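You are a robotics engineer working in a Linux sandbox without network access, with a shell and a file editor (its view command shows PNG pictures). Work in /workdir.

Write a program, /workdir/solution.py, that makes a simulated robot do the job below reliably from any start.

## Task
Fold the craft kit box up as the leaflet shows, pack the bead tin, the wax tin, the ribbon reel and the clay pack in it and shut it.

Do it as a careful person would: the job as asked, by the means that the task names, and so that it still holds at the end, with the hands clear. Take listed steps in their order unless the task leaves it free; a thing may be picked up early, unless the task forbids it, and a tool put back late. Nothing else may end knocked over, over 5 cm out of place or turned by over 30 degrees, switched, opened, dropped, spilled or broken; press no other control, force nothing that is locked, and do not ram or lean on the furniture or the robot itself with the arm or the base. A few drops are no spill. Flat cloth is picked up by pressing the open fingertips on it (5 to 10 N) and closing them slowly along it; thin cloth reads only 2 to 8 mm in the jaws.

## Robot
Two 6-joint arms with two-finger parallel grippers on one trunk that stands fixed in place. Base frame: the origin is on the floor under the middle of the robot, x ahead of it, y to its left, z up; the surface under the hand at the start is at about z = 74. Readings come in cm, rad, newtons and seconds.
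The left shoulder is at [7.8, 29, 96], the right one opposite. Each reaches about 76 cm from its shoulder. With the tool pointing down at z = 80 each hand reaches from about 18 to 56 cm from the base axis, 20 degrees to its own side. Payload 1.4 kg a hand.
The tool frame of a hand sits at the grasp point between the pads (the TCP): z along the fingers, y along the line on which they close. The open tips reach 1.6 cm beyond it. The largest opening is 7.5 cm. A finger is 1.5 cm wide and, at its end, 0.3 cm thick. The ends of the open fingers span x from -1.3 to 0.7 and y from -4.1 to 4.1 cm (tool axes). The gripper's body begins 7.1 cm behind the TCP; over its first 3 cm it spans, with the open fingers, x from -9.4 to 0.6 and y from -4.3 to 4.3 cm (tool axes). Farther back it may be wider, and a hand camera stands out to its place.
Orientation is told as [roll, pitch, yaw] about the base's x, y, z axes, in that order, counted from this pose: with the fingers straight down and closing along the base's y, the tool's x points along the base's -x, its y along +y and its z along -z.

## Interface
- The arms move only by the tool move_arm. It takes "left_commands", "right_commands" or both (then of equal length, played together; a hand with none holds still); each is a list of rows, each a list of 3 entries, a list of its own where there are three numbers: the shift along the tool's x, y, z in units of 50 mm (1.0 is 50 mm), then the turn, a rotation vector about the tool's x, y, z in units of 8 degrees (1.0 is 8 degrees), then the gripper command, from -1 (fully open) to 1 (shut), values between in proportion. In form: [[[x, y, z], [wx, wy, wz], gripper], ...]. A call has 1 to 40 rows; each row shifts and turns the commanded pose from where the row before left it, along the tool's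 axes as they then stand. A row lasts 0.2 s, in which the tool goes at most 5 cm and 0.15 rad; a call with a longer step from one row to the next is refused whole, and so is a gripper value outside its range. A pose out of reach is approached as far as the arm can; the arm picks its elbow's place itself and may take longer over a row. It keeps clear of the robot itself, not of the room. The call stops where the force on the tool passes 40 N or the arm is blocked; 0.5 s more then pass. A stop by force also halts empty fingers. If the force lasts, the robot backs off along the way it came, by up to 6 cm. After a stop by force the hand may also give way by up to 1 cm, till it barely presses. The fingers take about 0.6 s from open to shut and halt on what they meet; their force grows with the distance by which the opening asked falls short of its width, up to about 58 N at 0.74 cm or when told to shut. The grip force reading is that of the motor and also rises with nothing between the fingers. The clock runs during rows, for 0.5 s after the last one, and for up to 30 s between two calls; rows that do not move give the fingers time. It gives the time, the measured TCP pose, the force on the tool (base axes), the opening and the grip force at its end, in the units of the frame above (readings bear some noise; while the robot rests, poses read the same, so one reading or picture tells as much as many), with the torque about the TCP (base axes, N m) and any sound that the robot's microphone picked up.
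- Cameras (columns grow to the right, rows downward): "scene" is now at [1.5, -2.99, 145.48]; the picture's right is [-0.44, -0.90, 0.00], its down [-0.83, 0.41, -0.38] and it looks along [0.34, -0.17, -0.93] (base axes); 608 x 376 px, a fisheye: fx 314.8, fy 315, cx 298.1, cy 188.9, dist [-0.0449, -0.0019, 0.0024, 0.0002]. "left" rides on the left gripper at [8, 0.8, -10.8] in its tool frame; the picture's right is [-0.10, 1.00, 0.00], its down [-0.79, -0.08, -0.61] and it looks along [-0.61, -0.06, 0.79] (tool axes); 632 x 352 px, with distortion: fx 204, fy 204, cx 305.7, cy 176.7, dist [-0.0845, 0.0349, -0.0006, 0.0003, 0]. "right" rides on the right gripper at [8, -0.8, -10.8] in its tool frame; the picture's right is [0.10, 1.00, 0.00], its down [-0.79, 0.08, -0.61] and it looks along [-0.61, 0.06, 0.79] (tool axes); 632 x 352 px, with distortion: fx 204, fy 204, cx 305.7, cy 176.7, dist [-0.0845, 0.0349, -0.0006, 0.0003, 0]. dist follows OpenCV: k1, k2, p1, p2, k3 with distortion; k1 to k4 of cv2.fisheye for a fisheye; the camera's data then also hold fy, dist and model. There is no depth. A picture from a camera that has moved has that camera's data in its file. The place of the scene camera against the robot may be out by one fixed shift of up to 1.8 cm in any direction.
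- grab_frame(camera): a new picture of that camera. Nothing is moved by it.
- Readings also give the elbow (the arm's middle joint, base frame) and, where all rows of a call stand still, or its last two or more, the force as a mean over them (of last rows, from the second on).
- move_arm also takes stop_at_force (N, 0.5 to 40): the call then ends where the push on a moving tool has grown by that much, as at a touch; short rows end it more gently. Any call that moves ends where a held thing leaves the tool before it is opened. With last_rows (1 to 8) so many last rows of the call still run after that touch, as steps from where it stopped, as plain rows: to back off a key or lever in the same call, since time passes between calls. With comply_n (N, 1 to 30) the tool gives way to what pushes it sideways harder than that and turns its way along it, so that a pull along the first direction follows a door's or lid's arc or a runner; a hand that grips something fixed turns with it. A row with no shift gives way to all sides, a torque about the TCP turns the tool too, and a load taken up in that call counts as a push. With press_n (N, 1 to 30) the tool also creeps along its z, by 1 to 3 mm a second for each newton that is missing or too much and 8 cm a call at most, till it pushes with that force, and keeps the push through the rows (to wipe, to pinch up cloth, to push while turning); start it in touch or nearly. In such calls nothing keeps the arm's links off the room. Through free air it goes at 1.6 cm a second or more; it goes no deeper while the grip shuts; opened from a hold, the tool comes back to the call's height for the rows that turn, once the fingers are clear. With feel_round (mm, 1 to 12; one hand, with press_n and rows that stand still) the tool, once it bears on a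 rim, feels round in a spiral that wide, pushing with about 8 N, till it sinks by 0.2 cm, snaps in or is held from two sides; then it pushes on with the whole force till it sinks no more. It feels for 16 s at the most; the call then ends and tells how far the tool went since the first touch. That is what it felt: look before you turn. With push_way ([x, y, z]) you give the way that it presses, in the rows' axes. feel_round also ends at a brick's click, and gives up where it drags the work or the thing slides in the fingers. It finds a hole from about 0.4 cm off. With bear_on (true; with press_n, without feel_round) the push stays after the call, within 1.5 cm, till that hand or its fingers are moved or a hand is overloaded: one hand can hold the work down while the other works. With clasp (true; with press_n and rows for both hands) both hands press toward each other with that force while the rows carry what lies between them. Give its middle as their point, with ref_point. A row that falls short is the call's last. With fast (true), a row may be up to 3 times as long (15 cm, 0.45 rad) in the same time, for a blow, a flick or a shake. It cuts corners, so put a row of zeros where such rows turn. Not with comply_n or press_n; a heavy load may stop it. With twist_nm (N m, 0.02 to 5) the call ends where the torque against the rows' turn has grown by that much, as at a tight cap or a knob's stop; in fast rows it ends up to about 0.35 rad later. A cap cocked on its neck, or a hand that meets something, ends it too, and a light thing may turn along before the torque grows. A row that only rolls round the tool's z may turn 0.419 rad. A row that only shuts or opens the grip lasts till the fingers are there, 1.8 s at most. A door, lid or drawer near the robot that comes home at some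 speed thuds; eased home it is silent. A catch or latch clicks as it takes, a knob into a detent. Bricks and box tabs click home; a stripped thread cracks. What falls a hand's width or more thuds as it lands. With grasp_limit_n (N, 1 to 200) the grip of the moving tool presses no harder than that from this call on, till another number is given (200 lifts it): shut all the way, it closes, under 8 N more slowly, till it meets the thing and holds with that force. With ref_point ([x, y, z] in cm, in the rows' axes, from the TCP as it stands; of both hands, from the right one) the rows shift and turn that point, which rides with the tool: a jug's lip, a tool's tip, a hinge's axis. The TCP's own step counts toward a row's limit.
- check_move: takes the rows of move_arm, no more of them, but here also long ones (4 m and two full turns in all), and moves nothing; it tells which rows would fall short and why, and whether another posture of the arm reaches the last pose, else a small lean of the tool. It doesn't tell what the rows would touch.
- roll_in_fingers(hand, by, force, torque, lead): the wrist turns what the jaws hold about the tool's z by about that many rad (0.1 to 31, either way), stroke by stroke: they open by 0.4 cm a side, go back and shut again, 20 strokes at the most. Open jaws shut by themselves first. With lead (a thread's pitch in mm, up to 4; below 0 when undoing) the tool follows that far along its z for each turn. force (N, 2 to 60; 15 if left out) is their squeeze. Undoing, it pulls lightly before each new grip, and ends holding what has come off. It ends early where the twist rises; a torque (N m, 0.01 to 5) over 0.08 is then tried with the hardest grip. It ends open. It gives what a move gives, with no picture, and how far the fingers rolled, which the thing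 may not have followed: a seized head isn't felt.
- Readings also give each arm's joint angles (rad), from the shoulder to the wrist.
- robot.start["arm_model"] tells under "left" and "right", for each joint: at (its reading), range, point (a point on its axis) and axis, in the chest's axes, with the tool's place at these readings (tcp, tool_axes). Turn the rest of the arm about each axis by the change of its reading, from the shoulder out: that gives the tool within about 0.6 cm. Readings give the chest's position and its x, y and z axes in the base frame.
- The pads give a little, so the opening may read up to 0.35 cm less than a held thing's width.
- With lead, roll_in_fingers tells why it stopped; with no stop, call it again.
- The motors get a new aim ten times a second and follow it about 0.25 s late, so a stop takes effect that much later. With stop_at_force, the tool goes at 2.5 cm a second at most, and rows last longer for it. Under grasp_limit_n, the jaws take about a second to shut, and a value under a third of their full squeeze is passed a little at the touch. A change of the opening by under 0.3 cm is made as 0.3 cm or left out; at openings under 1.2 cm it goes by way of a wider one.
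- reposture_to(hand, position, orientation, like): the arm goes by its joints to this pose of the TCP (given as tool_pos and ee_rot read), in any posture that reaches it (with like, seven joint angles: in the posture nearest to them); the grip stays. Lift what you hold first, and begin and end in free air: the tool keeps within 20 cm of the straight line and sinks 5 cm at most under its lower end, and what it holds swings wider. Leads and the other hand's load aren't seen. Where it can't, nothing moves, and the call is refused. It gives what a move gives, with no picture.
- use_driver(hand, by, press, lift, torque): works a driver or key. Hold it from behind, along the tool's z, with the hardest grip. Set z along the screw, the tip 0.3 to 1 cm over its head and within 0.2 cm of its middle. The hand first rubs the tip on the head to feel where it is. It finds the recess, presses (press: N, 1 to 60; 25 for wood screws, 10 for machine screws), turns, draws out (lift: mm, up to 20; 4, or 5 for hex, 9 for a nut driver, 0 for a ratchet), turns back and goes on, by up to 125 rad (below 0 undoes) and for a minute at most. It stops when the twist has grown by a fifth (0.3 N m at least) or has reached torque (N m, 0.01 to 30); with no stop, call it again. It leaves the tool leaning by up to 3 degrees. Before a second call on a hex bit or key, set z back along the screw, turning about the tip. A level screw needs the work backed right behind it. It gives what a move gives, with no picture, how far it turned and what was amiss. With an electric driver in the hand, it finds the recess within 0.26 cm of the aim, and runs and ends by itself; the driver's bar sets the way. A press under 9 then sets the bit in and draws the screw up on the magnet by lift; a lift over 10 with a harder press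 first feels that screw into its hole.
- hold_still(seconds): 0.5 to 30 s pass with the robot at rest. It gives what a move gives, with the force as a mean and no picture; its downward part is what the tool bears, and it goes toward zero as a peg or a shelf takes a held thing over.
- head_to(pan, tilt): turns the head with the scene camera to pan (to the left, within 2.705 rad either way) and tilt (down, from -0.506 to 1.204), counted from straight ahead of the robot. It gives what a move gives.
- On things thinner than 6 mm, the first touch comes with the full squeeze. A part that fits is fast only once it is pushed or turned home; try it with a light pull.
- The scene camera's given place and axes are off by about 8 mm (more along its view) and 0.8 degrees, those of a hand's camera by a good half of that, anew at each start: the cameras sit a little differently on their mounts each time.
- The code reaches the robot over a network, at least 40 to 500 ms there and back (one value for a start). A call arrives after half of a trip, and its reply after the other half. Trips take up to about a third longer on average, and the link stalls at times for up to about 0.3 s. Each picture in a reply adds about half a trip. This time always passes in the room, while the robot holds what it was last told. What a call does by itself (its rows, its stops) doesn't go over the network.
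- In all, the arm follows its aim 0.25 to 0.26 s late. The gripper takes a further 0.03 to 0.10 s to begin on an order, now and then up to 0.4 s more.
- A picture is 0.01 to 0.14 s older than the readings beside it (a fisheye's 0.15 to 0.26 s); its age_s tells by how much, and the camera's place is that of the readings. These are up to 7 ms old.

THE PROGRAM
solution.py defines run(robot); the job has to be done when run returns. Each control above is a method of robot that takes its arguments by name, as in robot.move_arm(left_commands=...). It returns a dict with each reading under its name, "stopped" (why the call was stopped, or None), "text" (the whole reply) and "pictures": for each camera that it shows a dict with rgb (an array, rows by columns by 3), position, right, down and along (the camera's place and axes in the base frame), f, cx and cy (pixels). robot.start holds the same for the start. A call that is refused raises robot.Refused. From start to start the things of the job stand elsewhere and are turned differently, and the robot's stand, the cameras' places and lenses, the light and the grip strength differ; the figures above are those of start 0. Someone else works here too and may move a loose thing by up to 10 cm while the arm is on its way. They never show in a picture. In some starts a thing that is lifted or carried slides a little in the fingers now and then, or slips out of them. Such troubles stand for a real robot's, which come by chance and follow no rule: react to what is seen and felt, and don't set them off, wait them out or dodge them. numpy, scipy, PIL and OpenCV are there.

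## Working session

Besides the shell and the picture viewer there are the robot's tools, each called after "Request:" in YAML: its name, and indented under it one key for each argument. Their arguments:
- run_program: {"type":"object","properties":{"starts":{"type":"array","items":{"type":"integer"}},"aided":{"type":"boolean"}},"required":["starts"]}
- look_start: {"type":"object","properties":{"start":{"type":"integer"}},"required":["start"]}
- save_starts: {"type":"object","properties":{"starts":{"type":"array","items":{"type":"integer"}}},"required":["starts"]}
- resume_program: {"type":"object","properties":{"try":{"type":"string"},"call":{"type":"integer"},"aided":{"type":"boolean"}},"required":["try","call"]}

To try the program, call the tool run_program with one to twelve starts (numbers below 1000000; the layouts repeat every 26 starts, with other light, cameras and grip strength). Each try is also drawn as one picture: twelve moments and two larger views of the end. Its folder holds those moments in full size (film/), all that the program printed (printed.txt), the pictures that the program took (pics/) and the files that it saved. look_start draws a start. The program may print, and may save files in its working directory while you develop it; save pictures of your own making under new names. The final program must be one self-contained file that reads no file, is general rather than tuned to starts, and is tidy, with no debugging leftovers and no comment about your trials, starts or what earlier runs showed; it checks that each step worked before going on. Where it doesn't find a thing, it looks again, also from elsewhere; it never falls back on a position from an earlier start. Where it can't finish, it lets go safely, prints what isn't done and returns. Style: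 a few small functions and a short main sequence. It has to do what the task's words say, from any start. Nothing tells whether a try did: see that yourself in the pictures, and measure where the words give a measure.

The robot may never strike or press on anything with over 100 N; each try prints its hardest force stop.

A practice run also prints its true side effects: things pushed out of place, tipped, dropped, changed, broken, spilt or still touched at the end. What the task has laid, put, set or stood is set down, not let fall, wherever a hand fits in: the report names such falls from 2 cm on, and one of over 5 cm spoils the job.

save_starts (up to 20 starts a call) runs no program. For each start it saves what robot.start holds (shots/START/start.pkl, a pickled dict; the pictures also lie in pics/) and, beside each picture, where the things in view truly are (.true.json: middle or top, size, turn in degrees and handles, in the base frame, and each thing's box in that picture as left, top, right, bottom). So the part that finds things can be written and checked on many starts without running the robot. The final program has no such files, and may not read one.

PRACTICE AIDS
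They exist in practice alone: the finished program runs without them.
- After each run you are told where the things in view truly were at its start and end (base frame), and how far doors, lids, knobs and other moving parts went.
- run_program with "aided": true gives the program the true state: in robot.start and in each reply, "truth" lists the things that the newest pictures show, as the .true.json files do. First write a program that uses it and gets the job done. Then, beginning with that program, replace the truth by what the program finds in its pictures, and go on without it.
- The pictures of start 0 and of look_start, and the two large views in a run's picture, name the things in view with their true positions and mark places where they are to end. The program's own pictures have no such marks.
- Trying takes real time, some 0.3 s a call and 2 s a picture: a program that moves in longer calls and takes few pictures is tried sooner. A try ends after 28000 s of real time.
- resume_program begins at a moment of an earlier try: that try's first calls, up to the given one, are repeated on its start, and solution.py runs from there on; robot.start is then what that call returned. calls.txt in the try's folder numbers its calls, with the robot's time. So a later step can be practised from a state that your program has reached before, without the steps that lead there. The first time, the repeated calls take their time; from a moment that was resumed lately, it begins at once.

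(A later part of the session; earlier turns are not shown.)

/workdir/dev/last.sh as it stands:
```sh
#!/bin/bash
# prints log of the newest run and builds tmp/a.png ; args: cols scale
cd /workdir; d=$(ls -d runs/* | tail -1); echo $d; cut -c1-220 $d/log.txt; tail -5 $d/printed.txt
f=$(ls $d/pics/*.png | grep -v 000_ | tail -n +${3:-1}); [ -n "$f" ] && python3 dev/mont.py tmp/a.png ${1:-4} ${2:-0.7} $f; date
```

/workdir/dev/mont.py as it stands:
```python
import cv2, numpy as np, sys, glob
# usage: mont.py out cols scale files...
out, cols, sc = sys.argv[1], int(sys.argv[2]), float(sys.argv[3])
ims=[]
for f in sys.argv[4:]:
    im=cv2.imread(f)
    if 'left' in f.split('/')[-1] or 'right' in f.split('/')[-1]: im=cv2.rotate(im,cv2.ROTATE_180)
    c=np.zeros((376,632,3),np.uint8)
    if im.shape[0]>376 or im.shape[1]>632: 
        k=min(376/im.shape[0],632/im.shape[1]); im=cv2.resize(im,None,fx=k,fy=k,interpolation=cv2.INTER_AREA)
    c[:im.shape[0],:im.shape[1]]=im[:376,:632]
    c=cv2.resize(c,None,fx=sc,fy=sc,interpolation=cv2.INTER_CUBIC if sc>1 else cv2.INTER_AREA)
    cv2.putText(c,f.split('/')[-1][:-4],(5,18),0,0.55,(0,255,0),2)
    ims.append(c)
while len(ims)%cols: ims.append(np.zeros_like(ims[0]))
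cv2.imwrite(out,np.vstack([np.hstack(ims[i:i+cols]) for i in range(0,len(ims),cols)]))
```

Request:
resume_program:
  try: "runs/026_start0"
  call: 256
  aided: true

```text
start 0: the program ran to its end; ended at 648 s after 76 calls; force stops 0; side effects: none; picture: runs/027_start0/film.png
truly, at the start (base frame, cm): craft kit box middle [37.7, 16.8, 74.1], turned -98.0 degrees; bead tin middle [58.1, -12.1, 75.3], turned 171.0 degrees; craft kit box inside top [37.9, 16.8, 74.3], turned -98.0 degrees; wax tin middle [48.6, -10.6, 75.3], turned 171.0 degrees; ribbon reel middle [56.5, -21.6, 75.3], turned 171.0 degrees; clay pack middle [47.0, -20.1, 75.3], turned 171.0 degrees; craft kit box front wall middle [27.7, 18.3, 74.1], turned to -0.0 degrees (shut 90.0, open 0.0); craft kit box wall top middle [25.0, 18.6, 74.1], turned to -0.0 degrees (shut 90.0, open 0.0); craft kit box right front ear middle [26.0, 7.3, 74.1], turned to -0.0 degrees (shut 90.0, open 0.0); craft kit box inner wall middle [22.3, 19.0, 74.1], turned to -0.0 degrees (shut 90.0, open 0.0); craft kit box right side middle [36.2, 5.9, 74.1], turned to 0.0 degrees (shut 90.0, open 0.0); supplies tray middle [52.6, -16.1, 74.5], turned 171.0 degrees; craft kit box left front ear middle [29.1, 29.2, 74.1], turned to -0.0 degrees (shut 90.0, open 0.0); craft kit box left side middle [39.3, 27.8, 74.1], turned to 0.0 degrees (shut 90.0, open 0.0); craft kit box back wall middle [47.7, 15.4, 74.1], turned to -0.0 degrees (shut 90.0, open 0.0); craft kit box right back ear middle [46.1, 4.5, 74.1], turned to 0.0 degrees (shut 90.0, open 0.0)
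truly, at the end (base frame, cm): craft kit box middle [31.0, 15.0, 74.2], turned -81.0 degrees; bead tin middle [58.1, -12.1, 75.3], turned 171.0 degrees; craft kit box inside top [31.2, 15.0, 74.3], turned -81.0 degrees; wax tin middle [48.6, -10.6, 75.3], turned 171.0 degrees; ribbon reel middle [56.5, -21.6, 75.3], turned 171.0 degrees; clay pack middle [47.0, -20.1, 75.3], turned 171.0 degrees; craft kit box left side middle [29.7, 23.6, 76.6], turned to 88.6 degrees (shut 90.0, open 0.0); craft kit box left back ear middle [38.3, 22.4, 76.6], turned to 67.1 degrees (shut 90.0, open 0.0); craft kit box wall top middle [23.7, 13.9, 79.0], turned to 78.2 degrees (shut 90.0, open 0.0); craft kit box inner wall middle [24.1, 13.9, 76.7], turned to 100.8 degrees (shut 90.0, open 0.0); craft kit box front wall middle [23.4, 13.8, 76.6], turned to 89.5 degrees (shut 90.0, open 0.0); craft kit box back wall middle [41.0, 16.6, 74.2], turned to -0.0 degrees (shut 90.0, open 0.0); craft kit box left lid wing middle [49.4, 26.0, 76.0], turned to 94.9 degrees (shut 90.0, open 0.0); craft kit box right back ear middle [39.9, 10.2, 76.6], turned to 75.1 degrees (shut 90.0, open 0.0); craft kit box right side middle [32.3, 6.4, 76.6], turned to 88.6 degrees (shut 90.0, open 0.0); craft kit box lid middle [50.4, 18.0, 74.1], turned to 0.0 degrees (shut 90.0, open 0.0)
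truly, parts that move: craft kit box front wall turns from 90 (shut) to 0 (open) degrees: -0 at the start, -0 to 90.6 on the way, 89.5 at the end; craft kit box wall top turns from 90 (shut) to 0 (open) degrees: -0 at the start, -0 to 91.8 on the way, 78.2 at the end; craft kit box right front ear turns from 90 (shut) to 0 (open) degrees: -0 at the start, -0 to 110.8 on the way, 89.6 at the end; craft kit box inner wall turns from 90 (shut) to 0 (open) degrees: -0 at the start, -0 to 108.4 on the way, 100.8 at the end; craft kit box right side turns from 90 (shut) to 0 (open) degrees: 0 at the start, 0 to 91.7 on the way, 88.6 at the end; craft kit box left front ear turns from 90 (shut) to 0 (open) degrees: -0 at the start, -0 to 90.2 on the way, 89.6 at the end; craft kit box left side turns from 90 (shut) to 0 (open) degrees: 0 at the start, 0 to 89.2 on the way, 88.6 at the end; craft kit box back wall turns from 90 (shut) to 0 (open) degrees: -0 at the start, -0.5 to 9.9 on the way, -0 at the end
```

```bash
cd /workdir; sed -i 's/cut -c1-220/cut -c1-300/' dev/last.sh; dev/last.sh 4 0.6 2
```

```text
runs/027_start0
   NEW right joints allow a turn about the tool's z of [0.0, -1.396]
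   NEW right joints allow a turn about the tool's z of [2.094, -2.094]
   NEW left joints allow a turn about the tool's z of [2.618, -1.745]
moved t480 l at 1.6,8.3,2.0 err 0.2,-0.1,0.3 F 2,-0,3 w0.2 | box 31.2 14.1 74.2 y8 t0 LS89 F90 I101 T78 rfe90 lfe90 lbe67 RS89 rbe75
   NEW left_mean force [1.46, 0.0, 0.68]
   NEW right_mean force [1.13, 0.01, 0.45]
   NEW left joints allow a turn about the tool's z of [2.618, -1.745]
   NEW left joints allow a turn about the tool's z of [2.618, -1.745]
   NEW left joints allow a turn about the tool's z of [2.094, -2.094]
['craft kit box', 'bead tin', 'craft kit box inside', 'wax tin', 'ribbon reel', 'clay pack', 'craft kit box left side', 'craft kit box front wall', 'craft kit box inner wall', 'craft kit box wall top', 'craft kit box right front ear', 'craft kit box left front ear', 'craft kit box left back ear', 'c
{'flip': -1, 'slant': 10, 'shift': 0, 'length': 3.9} 1.5 0.2
   NEW left joints allow a turn about the tool's z of [2.269, -1.745]
   NEW left joints allow a turn about the tool's z of [2.269, -1.745]
   NEW left_mean force [0.58, 1.17, 28.73]
   NEW right_mean force [0.79, 0.04, 0.36]
   NEW left joints allow a turn about the tool's z of [2.269, -1.745]
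   NEW left joints allow a turn about the tool's z of [2.443, -1.745]
   NEW left joints allow a turn about the tool's z of [2.443, -1.745]
   NEW left joints allow a turn about the tool's z of [2.269, -1.92]
lw d2.8 | sq t-2 a1 w6.40 g17 x-2.2 | up t13 a27 w6.20 g17 x-2.4 t504 box 31.1 14.4 74.2 y8 t0 lw7
   NEW left joints allow a turn about the tool's z of [2.269, -1.92]
   NEW left joints allow a turn about the tool's z of [2.269, -1.92]
   NEW left_mean force [0.9, 0.46, 28.61]
   NEW right_mean force [0.79, 0.08, 0.41]
   NEW left joints allow a turn about the tool's z of [2.269, -1.92]
   NEW left joints allow a turn about the tool's z of [2.443, -1.745]
   NEW left joints allow a turn about the tool's z of [2.618, -1.571]
   NEW left_mean force [1.27, 4.38, 27.08]
   NEW right_mean force [0.41, -0.35, 0.33]
   NEW left joints allow a turn about the tool's z of [2.618, -1.396]
   NEW left joints allow a turn about the tool's z of [2.618, -1.571]
   NEW left joints allow a turn about the tool's z of [2.269, -1.92]
lw d2.8 | sq t-2 a7 w6.70 g13 x-2.3 | up t13 a34 w6.40 g15 x-2.6 | top t34 a64 w5.00 g6 x-2.3 | shut t38 a51 w3.60 g11 x-0.8 t525 box 31.0 14.4 74.2 y7 t0 lw29
   NEW left joints allow a turn about the tool's z of [2.269, -1.92]
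   NEW left joints allow a turn about the tool's z of [2.269, -1.92]
   NEW left_mean force [1.21, 0.55, 28.81]
   NEW right_mean force [0.6, 0.1, 0.3]
   NEW left joints allow a turn about the tool's z of [2.269, -1.92]
   NEW left joints allow a turn about the tool's z of [2.443, -1.745]
   NEW left joints allow a turn about the tool's z of [2.618, -1.571]
   NEW left_mean force [0.65, -1.37, 27.36]
   NEW right_mean force [0.82, -0.03, -0.01]
   NEW left joints allow a turn about the tool's z of [2.618, -1.396]
   NEW left joints allow a turn about the tool's z of [2.618, -1.571]
   NEW left joints allow a turn about the tool's z of [2.269, -1.92]
lw d3.3 | sq t-2 a29 w6.58 g12 x-2.7 | up t12 a69 w5.30 g0 x-3.0 | top t32 a133 w2.27 g0 x-3.2 | shut t34 a158 w1.12 g19 x-3.1 t547 box 31.0 14.7 74.2 y8 t0 lw83
   NEW left joints allow a turn about the tool's z of [2.269, -1.745]
   NEW left joints allow a turn about the tool's z of [2.443, -1.745]
   NEW left_mean force [0.57, 0.76, 28.43]
   NEW right_mean force [0.59, -0.01, 0.15]
   NEW left joints allow a turn about the tool's z of [2.443, -1.745]
   NEW left joints allow a turn about the tool's z of [2.443, -1.745]
   NEW left joints allow a turn about the tool's z of [2.618, -1.571]
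   NEW left_mean force [0.48, -1.14, 27.14]
   NEW right_mean force [0.63, -0.03, 0.26]
   NEW left joints allow a turn about the tool's z of [2.618, -1.571]
   NEW left joints allow a turn about the tool's z of [2.618, -1.571]
   NEW left joints allow a turn about the tool's z of [2.269, -1.745]
lw d4.6 | sq t-2 a83 w6.10 g6 x-3.8 | up t12 a98 w4.55 g0 x-4.1 | top t22 a164 w1.85 g0 x-4.1 | shut t24 a172 w0.53 g18 x-3.8 t564 box 30.9 15.2 74.2 y8 t0 lw95
{'flip': 1, 'slant': 10, 'shift': 0, 'length': 3.9} 1.5 0.3
   NEW left joints allow a turn about the tool's z of [0.349, -1.396]
   NEW left joints allow a turn about the tool's z of [2.618, -1.396]
   NEW left_mean force [1.88, -0.55, 27.44]
   NEW right_mean force [0.39, -0.12, 0.11]
   NEW left joints allow a turn about the tool's z of [2.618, -1.396]
   NEW left joints allow a turn about the tool's z of [2.618, -1.571]
   NEW left joints allow a turn about the tool's z of [2.618, -1.571]
   NEW left_mean force [1.16, 1.03, 26.96]
   NEW right_mean force [-0.04, -0.02, 0.21]
   NEW left joints allow a turn about the tool's z of [2.443, -1.745]
   NEW left joints allow a turn about the tool's z of [2.443, -1.571]
   NEW left joints allow a turn about the tool's z of [2.618, -1.396]
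rw d2.8 | sq t-1 a0 w7.20 g14 x-2.7 | up t14 a1 w5.85 g0 x-3.0 | top t32 a1 w2.70 g0 x-3.1 | shut t33 a1 w0.00 g44 x-3.1 t588 box 31.0 15.0 74.2 y8 t0 
   NEW left joints allow a turn about the tool's z of [0.349, -1.396]
   NEW left joints allow a turn about the tool's z of [2.618, -1.396]
   NEW left_mean force [0.36, 1.67, 26.84]
   NEW right_mean force [0.32, -0.08, 0.08]
   NEW left joints allow a turn about the tool's z of [2.618, -1.396]
   NEW left joints allow a turn about the tool's z of [2.618, -1.571]
   NEW left joints allow a turn about the tool's z of [2.618, -1.571]
   NEW left_mean force [1.2, 0.28, 24.64]
   NEW right_mean force [0.19, 0.07, 0.25]
   NEW left joints allow a turn about the tool's z of [2.618, -1.571]
   NEW left joints allow a turn about the tool's z of [2.618, -1.571]
   NEW left joints allow a turn about the tool's z of [2.618, -1.396]
rw d2.8 | sq t0 a-0 w5.55 g2 x-1.4 | up t13 a0 w3.95 g0 x-1.6 | top t32 a0 w0.93 g0 x-1.8 | shut t32 a0 w0.00 g45 x-1.9 t607 box 31.0 15.1 74.2 y9 t0 
   NEW left joints allow a turn about the tool's z of [0.175, -1.396]
   NEW left joints allow a turn about the tool's z of [2.618, -1.396]
   NEW left_mean force [0.78, 1.16, 27.0]
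   NEW right_mean force [0.05, 0.0, 0.12]
   NEW left joints allow a turn about the tool's z of [2.618, -1.396]
   NEW left joints allow a turn about the tool's z of [2.618, -1.571]
   NEW left joints allow a turn about the tool's z of [2.618, -1.571]
   NEW left_mean force [1.44, 0.08, 24.55]
   NEW right_mean force [0.2, 0.06, 0.01]
   NEW left joints allow a turn about the tool's z of [2.618, -1.571]
   NEW left joints allow a turn about the tool's z of [2.618, -1.571]
   NEW left joints allow a turn about the tool's z of [2.618, -1.396]
rw d2.8 | sq t0 a-0 w5.42 g3 x-1.3 | up t13 a0 w3.88 g0 x-1.5 | top t32 a0 w0.78 g0 x-1.6 | shut t32 a0 w0.00 g44 x-1.8 t625 box 31.0 15.1 74.2 y9 t0 
   NEW left joints allow a turn about the tool's z of [0.175, -1.396]
   NEW left joints allow a turn about the tool's z of [2.618, -1.396]
   NEW left_mean force [-0.03, 1.67, 27.47]
   NEW right_mean force [0.0, -0.05, -0.17]
   NEW left joints allow a turn about the tool's z of [2.618, -1.396]
   NEW left joints allow a turn about the tool's z of [2.618, -1.571]
   NEW left joints allow a turn about the tool's z of [2.618, -1.571]
   NEW left_mean force [1.08, 0.32, 24.63]
   NEW right_mean force [0.25, -0.29, -0.04]
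   NEW left joints allow a turn about the tool's z of [2.618, -1.571]
   NEW left joints allow a turn about the tool's z of [2.618, -1.571]
   NEW left joints allow a turn about the tool's z of [2.618, -1.396]
rw d2.8 | sq t0 a-0 w5.55 g2 x-1.5 | up t14 a0 w3.90 g0 x-1.6 | top t32 a0 w0.78 g0 x-1.8 | shut t32 a0 w0.00 g45 x-1.9 t644 box 31.0 15.0 74.2 y9 t0 
   NEW left joints allow a turn about the tool's z of [2.094, -2.094]
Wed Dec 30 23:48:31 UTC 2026
```

View /workdir/tmp/a.png

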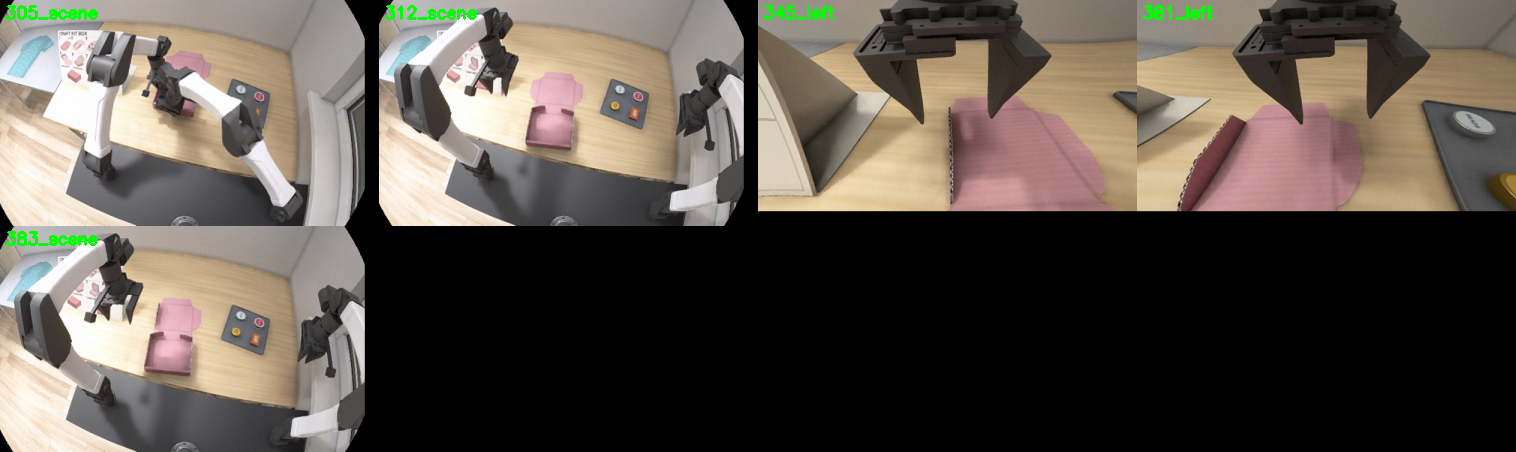

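```bash
cd /workdir; ls; ls dev; cat dev/p1_motion.py
```

```text
__pycache__
dev
pics
runs
shots
solution.py
start0
tmp
base0.py
base1.py
devlib.py
dry.py
e1.py
e10.py
e11.py
e12.py
e13.py
e14.py
e15.py
e16.py
e17.py
e18.py
e19.py
e2.py
e20.py
e21.py
e3.py
e4.py
e5.py
e6.py
e7.py
e8.py
e9.py
fit1.py
fit2.py
geo.py
kin.py
last.sh
mk.sh
mont.py
ops1.py
ops2.py
ops3.py
ops4.py
p1_motion.py
p2_model.py
top.py
vz.py
from collections import namedtuple
from copy import copy

import cv2
import numpy as np
from scipy.spatial.transform import Rotation

TABLE = 74.0
DOWN = np.diag([-1.0, 1.0, -1.0])
TIP = np.array([-0.3, 0.0, 1.6])
WRIST = np.array([-4.4, 0.0, -16.63])
UPPER, FORE, LINK, BEND = 26.4, 25.225, 7.4, 0.2402
LOW = np.array([-2.5, -1.5, 0.34, -1.53, 0.05, -2.05])
HIGH = np.array([2.5, 2.03, 3.0, 1.53, 3.09, 2.05])
STIFFNESS = np.array([80.0, 80, 80, 10, 10, 10])
PLAY = np.radians([0.25, 1.15, 0.95, 0.9, 0.6, 0.9])
OPEN = 7.5

# A point of the tool (off) is to be at a place (at), turned as R, with this opening, pushing with this force.
Way = namedtuple('Way', 'at R off width force')


def vec(*a):
    return np.array(a, float)


def turn(axis, degrees):
    """Rotation matrices about x (0), y (1) or z (2)."""
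    a = np.radians(degrees)
    i, j = (axis + 1) % 3, (axis + 2) % 3
    R = np.zeros(np.shape(a) + (3, 3))
    R[..., axis, axis] = 1
    R[..., i, i] = R[..., j, j] = np.cos(a)
    R[..., j, i], R[..., i, j] = np.sin(a), -np.sin(a)
    return R


def apply(R, v):
    return np.einsum('...ij,...j->...i', R, v)


def inverse(side, p, R):
    """Joint angles for TCP poses; side is 1 for the left arm and -1 for the right one."""
    w = p + apply(R, WRIST) - vec(6, 30 * side, 96)
    heading = np.arctan2(w[..., 1], w[..., 0])
    M = turn(2, -np.degrees(heading)) @ R @ DOWN
    pitch = np.arctan2(M[..., 0, 2], M[..., 2, 2])
    r = np.hypot(w[..., 0], w[..., 1]) - 2 + LINK * np.sin(pitch)
    z = w[..., 2] + LINK * np.cos(pitch)
    c = (r * r + z * z - UPPER ** 2 - FORE ** 2) / (2 * UPPER * FORE)
    elbow = np.arccos(np.clip(c, -1, 1))
    q2 = np.arctan2(r, z) - np.arctan2(FORE * np.sin(elbow), UPPER + FORE * np.cos(elbow))
    q3 = elbow + BEND - np.maximum(c - 1, 0)
    return np.stack([-side * heading, q2, q3, np.pi + pitch - q2 - q3,
                     np.pi / 2 - side * np.arcsin(np.clip(M[..., 1, 2], -1, 1)),
                     side * np.arctan2(M[..., 1, 0], M[..., 1, 1])], -1)


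def forward(side, q):
    """TCP place and axes, and a point and the axis of each joint."""
    d = np.degrees(q)
    H = turn(2, -side * d[..., 0])
    A = H @ turn(1, d[..., 1])
    B = A @ turn(1, d[..., 2] - np.degrees(BEND))
    C = H @ turn(1, d[..., 1:4].sum(-1) - 180)
    R = C @ turn(0, side * (d[..., 4] - 90)) @ turn(2, side * d[..., 5]) @ DOWN
    shoulder = vec(6, 30 * side, 96) + 2 * H[..., 0]
    elbow = shoulder + UPPER * A[..., 2]
    knuckle = elbow + FORE * B[..., 2]
    wrist = knuckle - LINK * C[..., 2]
    points = np.stack([shoulder - 2 * H[..., 0], shoulder, elbow, knuckle, wrist, wrist], -2)
    axes = np.stack([-side * H[..., 2], H[..., 1], H[..., 1], H[..., 1], side * C[..., 0], -side * R[..., 2]], -2)
    return wrist - apply(R, WRIST), R, points, axes


def loaded(side, at, R, off, force):
    """Joint angles of a pose, and the angles to aim at so that the soft arm pushes with a force there."""
    q = inverse(side, at - apply(R, off), R)
    _, _, points, axes = forward(side, q)
    torque = np.einsum('...ij,...j->...i', np.cross(axes, (at[..., None, :] - points) / 100), force)
    return q, q + torque / STIFFNESS


def slack(q):
    """How far the joints are from their ends, in rad."""
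    return np.minimum(q - LOW, HIGH - q).min(-1)


def between(a, b, step, n=1):
    """Ways from a to b, a row apart."""
    spin = Rotation.from_matrix(a.R.T @ b.R).as_rotvec()
    span = max(np.linalg.norm(b.at - a.at), np.linalg.norm(spin) * 14, np.linalg.norm(b.force - a.force) / 4)
    n = max(n, int(np.ceil(span / step)))
    mix = lambda x, y, t: x + (y - x) * t
    return [Way(mix(a.at, b.at, t), a.R @ Rotation.from_rotvec(spin * t).as_matrix(), mix(a.off, b.off, t),
                a.width if b.width is None else mix(a.width, b.width, t), mix(a.force, b.force, t)) for t in np.arange(1, n + 1) / n]


class Arm:
    """Turns wanted poses into rows, making up for the softness and the friction of the joints."""

    def __init__(self, rig, name):
        self.rig, self.name, self.side = rig, name, 1 if name == 'left' else -1
        self.adopt()

    def read(self, what):
        return np.array(self.rig.reply[f'{self.name}_{what}'], float)

    def pose(self):
        return self.read('tool_pos'), Rotation.from_euler('xyz', self.read('ee_rot')).as_matrix() @ DOWN

    def point(self, off=TIP):
        p, R = self.pose()
        return p + R @ off

    def adopt(self, width=None):
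        p, R = self.aim = self.pose()
        self.way = Way(p + R @ TIP, R, TIP, float(self.read('gripper_width')) if width is None else width, np.zeros(3))
        self.q, self.play = inverse(self.side, p, R), np.zeros(6)

    def anchor(self):
        """Makes the commanded pose a known one again."""
        self.adopt(self.way.width)
        p, R = self.aim
        self.rig.call('reposture_to', hand=self.name, position=p.tolist(),
                      orientation=Rotation.from_matrix(R @ DOWN).as_euler('xyz').tolist())

    def here(self, goal):
        """The present way, told for the same point of the tool as the goal."""
        return self.way._replace(at=self.way.at + self.way.R @ (goal.off - self.way.off), off=goal.off)

    def rows(self, ways, step, n=1):
        rows = []
        for goal in ways:
            for way in between(self.here(goal), goal, step, n):
                q, aim = loaded(self.side, way.at, way.R, way.off, way.force)
                self.play = np.clip(self.play + (q - self.q) / 0.008, -1, 1)
                self.q = q
                rows += self.reach(*forward(self.side, np.clip(aim + PLAY * self.play, LOW, HIGH))[:2], way.width)
            self.way = way
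        return rows

    def reach(self, p, R, width):
        p0, R0 = self.aim
        spin = Rotation.from_matrix(R0.T @ R).as_rotvec()
        n = int(max(np.linalg.norm(p - p0) / 4.9, np.linalg.norm(spin) / 0.147)) + 1
        self.aim = p, R
        return [[((R0 @ Rotation.from_rotvec(spin * i / n).as_matrix()).T @ (p - p0) / n / 5).tolist(),
                 (spin / n / np.radians(8)).tolist(), float(np.clip(1 - 2 * width / OPEN, -1, 1))] for i in range(n)]

    def go(self, ways, step=1.0, still=0, **options):
        """Plays the ways; tells whether they ran to their end."""
        rows = self.rows(ways, step)
        rows += [[[0, 0, 0], [0, 0, 0], rows[-1][2]]] * still
        for i in range(0, len(rows), 40):
            if self.rig.call('move_arm', **{self.name + '_commands': rows[i:i + 40]}, **options)['stopped']:
                self.anchor()
                return False
        return True

    def grip(self, width, limit=200, still=0):
        return self.go([self.way._replace(width=width)], still=still, grasp_limit_n=limit)

    def swing(self, way):
        """Goes to a way by the joints."""
        q0, q1 = self.q, inverse(self.side, way.at - way.R @ way.off, way.R)
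        n = int(np.abs(q1 - q0).max() / 0.1) + 1
        p, R = forward(self.side, q0 + (q1 - q0) * np.arange(1, n + 1)[:, None] / n)[:2]
        return self.go([way._replace(at=p[i] + R[i] @ way.off, R=R[i]) for i in range(n)], step=4.5)


class Rig:
    def __init__(self, robot):
        self.robot, self.reply = robot, robot.start
        self.left, self.right = Arm(self, 'left'), Arm(self, 'right')

    def call(self, control, **arguments):
        self.reply = getattr(self.robot, control)(**arguments)
        return self.reply

    def together(self, moves, step=1.0, **options):
        """Plays lists of ways of the two arms side by side, way for way."""
        rows = {arm: [] for arm in moves}
        for ways in zip(*moves.values()):
            n = max(len(between(arm.here(way), way, step)) for arm, way in zip(moves, ways))
            for arm, way in zip(moves, ways):
                rows[arm] += arm.rows([way], step, n)
            for part in rows.values():
                part += [[[0, 0, 0], [0, 0, 0], part[-1][2]]] * (max(map(len, rows.values())) - len(part))
        for i in range(0, len(rows[self.left]), 40):
            if self.call('move_arm', left_commands=rows[self.left][i:i + 40], right_commands=rows[self.right][i:i + 40], **options)['stopped']:
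                self.left.anchor(), self.right.anchor()
                return False
        return True

    def picture(self, camera):
        return self.robot.grab_frame(camera=camera)['pictures'][camera]
```

```bash
cd /workdir; cat dev/p2_model.py; cat dev/devlib.py; cat dev/mk.sh dev/last.sh
```

```text
# ---------------------------------------------------------------- the box, the hands and the planner

CARD = 0.3


def across(points):
    """A panel that is the same on both sides of the blank's middle line."""
    return points + [(u, -v) for u, v in reversed(points)]


# The flat blank: u runs from the front to the lid, v to the left. Each panel: parent, point and axis of its crease, outline.
PANELS = {
    'base': (None, None, None, across([(-7.65, 8.65), (7.65, 8.65)])),
    'front': ('base', (-7.65, 0), (0, 1), across([(-12.45, 8.75), (-7.65, 8.75)])),
    'top': ('front', (-12.45, 0), (0, 1), across([(-13.14, 8.4), (-12.45, 8.4)])),
    'inner': ('top', (-13.14, 0), (0, 1), across([(-17.7, 8.35), (-13.14, 8.35)])),
    'back': ('base', (7.65, 0), (0, -1), across([(7.65, 8.6), (12.45, 8.6)])),
    'lid': ('back', (12.45, 0), (0, -1), across([(12.45, 8.2), (26.85, 8.2)])),
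    'tuck': ('lid', (26.85, 0), (0, -1), across([(26.85, 7.5), (30.8, 6.5)])),
}
for s, name in ((1, 'left'), (-1, 'right')):
    for part, parent, point, axis, outline in (
            ('side', 'base', (0, 8.65), (s, 0), [(-7.32, 8.65), (7.32, 8.65), (7.32, 13.45), (-7.32, 13.45)]),
            ('front ear', name + ' side', (-7.32, 0), (0, 1), [(-7.32, 8.9), (-7.32, 13.35), (-12.2, 13.35), (-13.15, 12.4), (-13.15, 8.9)]),
            ('back ear', name + ' side', (7.32, 0), (0, -1), [(7.32, 8.9), (7.32, 13.35), (11.8, 13.35), (12.7, 12.4), (12.7, 8.9)]),
            ('wing', 'lid', (0, 8.2), (s, 0), [(12.8, 8.2), (14.5, 10.3), (16, 11.5), (17.8, 12.1), (25.1, 12.1), (26.2, 8.2)])):
        PANELS[f'{name} {part}'] = (parent, (point[0], s * point[1]), axis, [(u, s * v) for u, v in outline])


class Box:
    """Where the box is and how far each crease is folded, in degrees."""

    def __init__(self, x, y, yaw, angles=()):
        self.origin, self.yaw, self.R = vec(x, y, TABLE), yaw, turn(2, yaw)
        self.angles = {**dict.fromkeys(PANELS, 0.0), **dict(angles)}

    def folded(self, **angles):
        box = copy(self)
        box.angles = {**self.angles, **{k.replace('_', ' '): a for k, a in angles.items()}}
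        return box

    def tilted(self, degrees, u):
        """The box tipped about a line across its base; the front rises with the angle."""
        box = self.folded()
        box.R = self.R @ turn(1, degrees)
        box.origin = self.origin + (self.R - box.R) @ vec(u, 0, 0)
        return box

    def frame(self, panel):
        """Turn and shift that take a panel from the flat blank to its place, in the box's axes."""
        parent, point, axis, _ = PANELS[panel]
        if parent is None:
            return np.eye(3), vec(0, 0, CARD / 2)
        R, t = self.frame(parent)
        fold, point = turn(int(axis[0] == 0), sum(axis) * self.angles[panel]), vec(*point, 0)
        return R @ fold, t + R @ (point - fold @ point)

    def on(self, panel, u, v, w=0.0):
        R, t = self.frame(panel)
        return R @ vec(u, v, w) + t

    def world(self, p):
        return self.origin + np.asarray(p) @ self.R.T

    def local(self, p):
        return (p - self.origin) @ self.R

    def way(self, at, R, width=None, force=(0, 0, 0), off=TIP):
        """A way given in the box's axes."""
        return Way(self.world(at), self.R @ R @ DOWN, off, width, self.R @ vec(*force))


def finger(width, side):
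    """The end of one finger in the tool's frame."""
    return TIP + vec(0, side * width / 2, 0)


def hand_balls(side, width):
    """Balls that fill the hand, in the tool's frame: x, y, z and radius."""
    balls = [(x, y, -7, 1.9) for x in (-7.5, -4.4, -1.3) for y in (-2.5, 0, 2.5)]
    balls += [(-4.4, 0, z, 3.2) for z in (-11, -14, -17)] + [(x, 0.8 * side, -12, r) for x, r in ((1, 1.4), (4, 1.4), (8.7, 2.4))]
    for s in (-1, 1):
        balls += [(x, s * (width / 2 + r), z, r) for x, z, r in (
            (-0.2, 0.9, 0.4), (-0.2, -1, 0.55), (-1.9, -1, 0.55), (-0.5, -3.3, 1), (-3.4, -3.3, 1), (-1, -5, 1.4), (-5.5, -5, 1.4))]
    return np.array(balls)


def arm_balls(side, q, width):
    """Balls that fill the hand, the wrist and the forearm at these joint angles."""
    p, R, joints, _ = forward(side, q)
    hand = hand_balls(side, width)
    elbow, knuckle, wrist = joints[:, 2:3], joints[:, 3:4], joints[:, 4:5]
    centres = [p[:, None] + hand[:, :3] @ R.transpose(0, 2, 1), (wrist + knuckle) / 2]
    centres += [knuckle + (elbow - knuckle) * t for t in (0, 0.2, 0.4, 0.6)]
    return np.concatenate(centres, 1), np.concatenate([hand[:, 3], np.full(5, 4.0)])


def apart(a, b):
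    """The least distance between two sets of balls."""
    (p, r), (q, s) = a, b
    return (np.linalg.norm(p[..., :, None, :] - q[..., None, :, :], axis=-1) - r[:, None] - s).min()


class Plan:
    """Ways of one arm with their cost: own preference, joint limits and nearness to the robot's own mount."""

    def __init__(self, arm, ways, cost=0.0, **notes):
        self.arm, self.ways, self.notes = arm, ways, notes
        at, R, off, force = (np.array([getattr(w, k) for w in ways]) for k in ('at', 'R', 'off', 'force'))
        q, aim = loaded(arm.side, at, R, off, force)
        self.slack = min(slack(q).min(), slack(aim).min())
        self.balls = centres, radii = arm_balls(arm.side, q, max(w.width or 0 for w in ways))
        self.mount = (np.hypot(np.maximum(centres[..., 0] - 17.5, 0), np.maximum(centres[..., 2] - 88, 0)) - radii).min()
        self.cost = cost + 300 * max(0.2 - self.slack, 0) + 1000 * (self.slack < 0.03) + 15 * max(2.5 - self.mount, 0)

    def keep_from(self, balls, distance=3.0):
        self.gap = apart(self.balls, balls)
        self.cost += 15 * max(distance - self.gap, 0)
        return self


def cheapest(plans):
    return min(plans, key=lambda plan: plan.cost)


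def cheapest_pair(first, second, distance=4.0):
    """The best plan for a hand that holds still in its last way, and the best one for the other hand beside it."""
    first, second = (sorted(plans, key=lambda plan: plan.cost)[:60] for plans in (first, second))
    best = np.inf, None, None
    for a in first:
        for b in second:
            if a.cost + b.cost < best[0]:
                gap = apart((a.balls[0][-1], a.balls[1]), b.balls)
                cost = a.cost + b.cost + 15 * max(distance - gap, 0)
                if cost < best[0]:
                    best, b.gap = (cost, a, b), gap
    return best[1:]


import pickle, time
np.set_printoptions(legacy="1.25", precision=1, suppress=True, linewidth=200)
LOG = open('log.txt', 'w')
def say(*a): print(*[round(x, 1) if isinstance(x, float) else x for x in a], file=LOG, flush=True)
SHORT = {'front wall': 'F', 'wall top': 'T', 'inner wall': 'I', 'right side': 'RS', 'left side': 'LS', 'right front ear': 'rfe', 'left front ear': 'lfe',
         'right back ear': 'rbe', 'left back ear': 'lbe', 'back wall': 'B', 'lid': 'L', 'left lid wing': 'lw', 'right lid wing': 'rw'}
rx = lambda d: turn(0, d); ry = lambda d: turn(1, d); rz = lambda d: turn(2, d)
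class Dev(Rig):
    def __init__(s, robot):
        s.T = {}; s.shots = []; super().__init__(robot); s.note(s.reply)
    def note(s, r):
        for t in r.get('truth', []): s.T[t['name']] = t
        b = s.T.get('craft kit box')
        if b: s.c = vec(b['centre'][0], b['centre'][1], TABLE); s.B = rz(b['yaw'] + 90)
    def call(s, control, **a):
        r = super().call(control, **a); s.note(r)
        if r['stopped']: say('   STOP', r['stopped'][:110])
        known = getattr(s, 'known', None) or set(r)
        s.known = known
        for k in r:
            if k not in known or 'sound' in k: say('   NEW', k, str(r[k])[:150])
        for l in r['text'].lower().split('\n'):
            if any(x in l for x in ('sound', 'heard', 'click', 'thud', 'micro')): say('   SOUND', l[:150])
        return r
    def picture(s, camera):
        x = s.robot.grab_frame(camera=camera); s.note(x); P = x['pictures'][camera]
        s.shots.append(dict(camera=camera, P=P, T=dict(s.T), r={k: v for k, v in s.reply.items() if k not in ('pictures', 'text', 'arm_model', 'truth')}))
        pickle.dump(s.shots, open('shots.pkl', 'wb'))
        return P
    def pic(s, *cams):
        for c in cams: s.picture(c)
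    @property
    def box(s):
        N = {'front wall': 'front', 'wall top': 'top', 'inner wall': 'inner', 'back wall': 'back', 'left lid wing': 'left wing', 'right lid wing': 'right wing', 'tuck flap': 'tuck', 'lid flap': 'tuck'}
        b = s.T['craft kit box']
        return Box(*b['centre'][:2], b['yaw'] + 90, {N.get(n[14:], n[14:]): t['now'] for n, t in s.T.items() if 'now' in t})
    def ang(s, short):
        return next(t['now'] for n, t in s.T.items() if SHORT.get(n[14:], n[14:]) == short)
    def W(s, at, Rb, width=None, F=(0, 0, 0), off=TIP):
        return Way(s.c + s.B @ vec(*at), s.B @ Rb @ DOWN, off, width, s.B @ vec(*F))
    def tip(s, arm, off=TIP): return s.B.T @ (arm.point(off) - s.c)
    def log(s, arm, tag=''):
        w = arm.way
        f = lambda v, p=1: ','.join('%.*f' % (p, x) for x in v)
        say('%s t%.0f %s at %s err %s F %s w%.1f |' % (tag, s.reply['time_s'], arm.name[0], f(s.tip(arm, w.off)), f(s.B.T @ (arm.point(w.off) - w.at)), f(s.B.T @ arm.read('ft_force'), 0), arm.read('gripper_width')), s.state())
    def state(s):
        b = s.T.get('craft kit box')
        if not b: return ''
        now = {SHORT.get(n[14:], n[14:]): round(t['now']) for n, t in s.T.items() if 'now' in t}; old = getattr(s, 'old', {}); s.old = dict(old)
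        new = {k: v for k, v in now.items() if abs(v - old.get(k, 0)) >= 2}; s.old.update(new)
        return 'box %.1f %.1f %.1f y%d t%d ' % (*b['centre'], b['yaw'] + 90, b['tilt']) + ' '.join('%s%d' % kv for kv in new.items())
    def go(s, arm, ways, tag='', **kw):
        ok = arm.go(ways, **kw)
        if tag: s.log(arm, tag)
        return ok

def show(tag, *plans):
    for p in plans: say('PLAN', tag, p.arm.name, p.notes, 'cost %.0f slack %.2f mount %.1f gap %.1f' % (p.cost, p.slack, p.mount, getattr(p, 'gap', 99)))
def begin(robot):
    D = Dev(robot); D.left.anchor(); D.right.anchor(); D.pic('scene'); return D, D.left, D.right
#!/bin/bash
cd /workdir/dev; cat p[0-9]_*.py devlib.py "$@" > ../solution.py; python3 -m py_compile ../solution.py
#!/bin/bash
# prints log of the newest run and builds tmp/a.png ; args: cols scale
cd /workdir; d=$(ls -d runs/* | tail -1); echo $d; cut -c1-300 $d/log.txt; tail -5 $d/printed.txt
f=$(ls $d/pics/*.png | grep -v 000_ | tail -n +${3:-1}); [ -n "$f" ] && python3 dev/mont.py tmp/a.png ${1:-4} ${2:-0.7} $f; date
```

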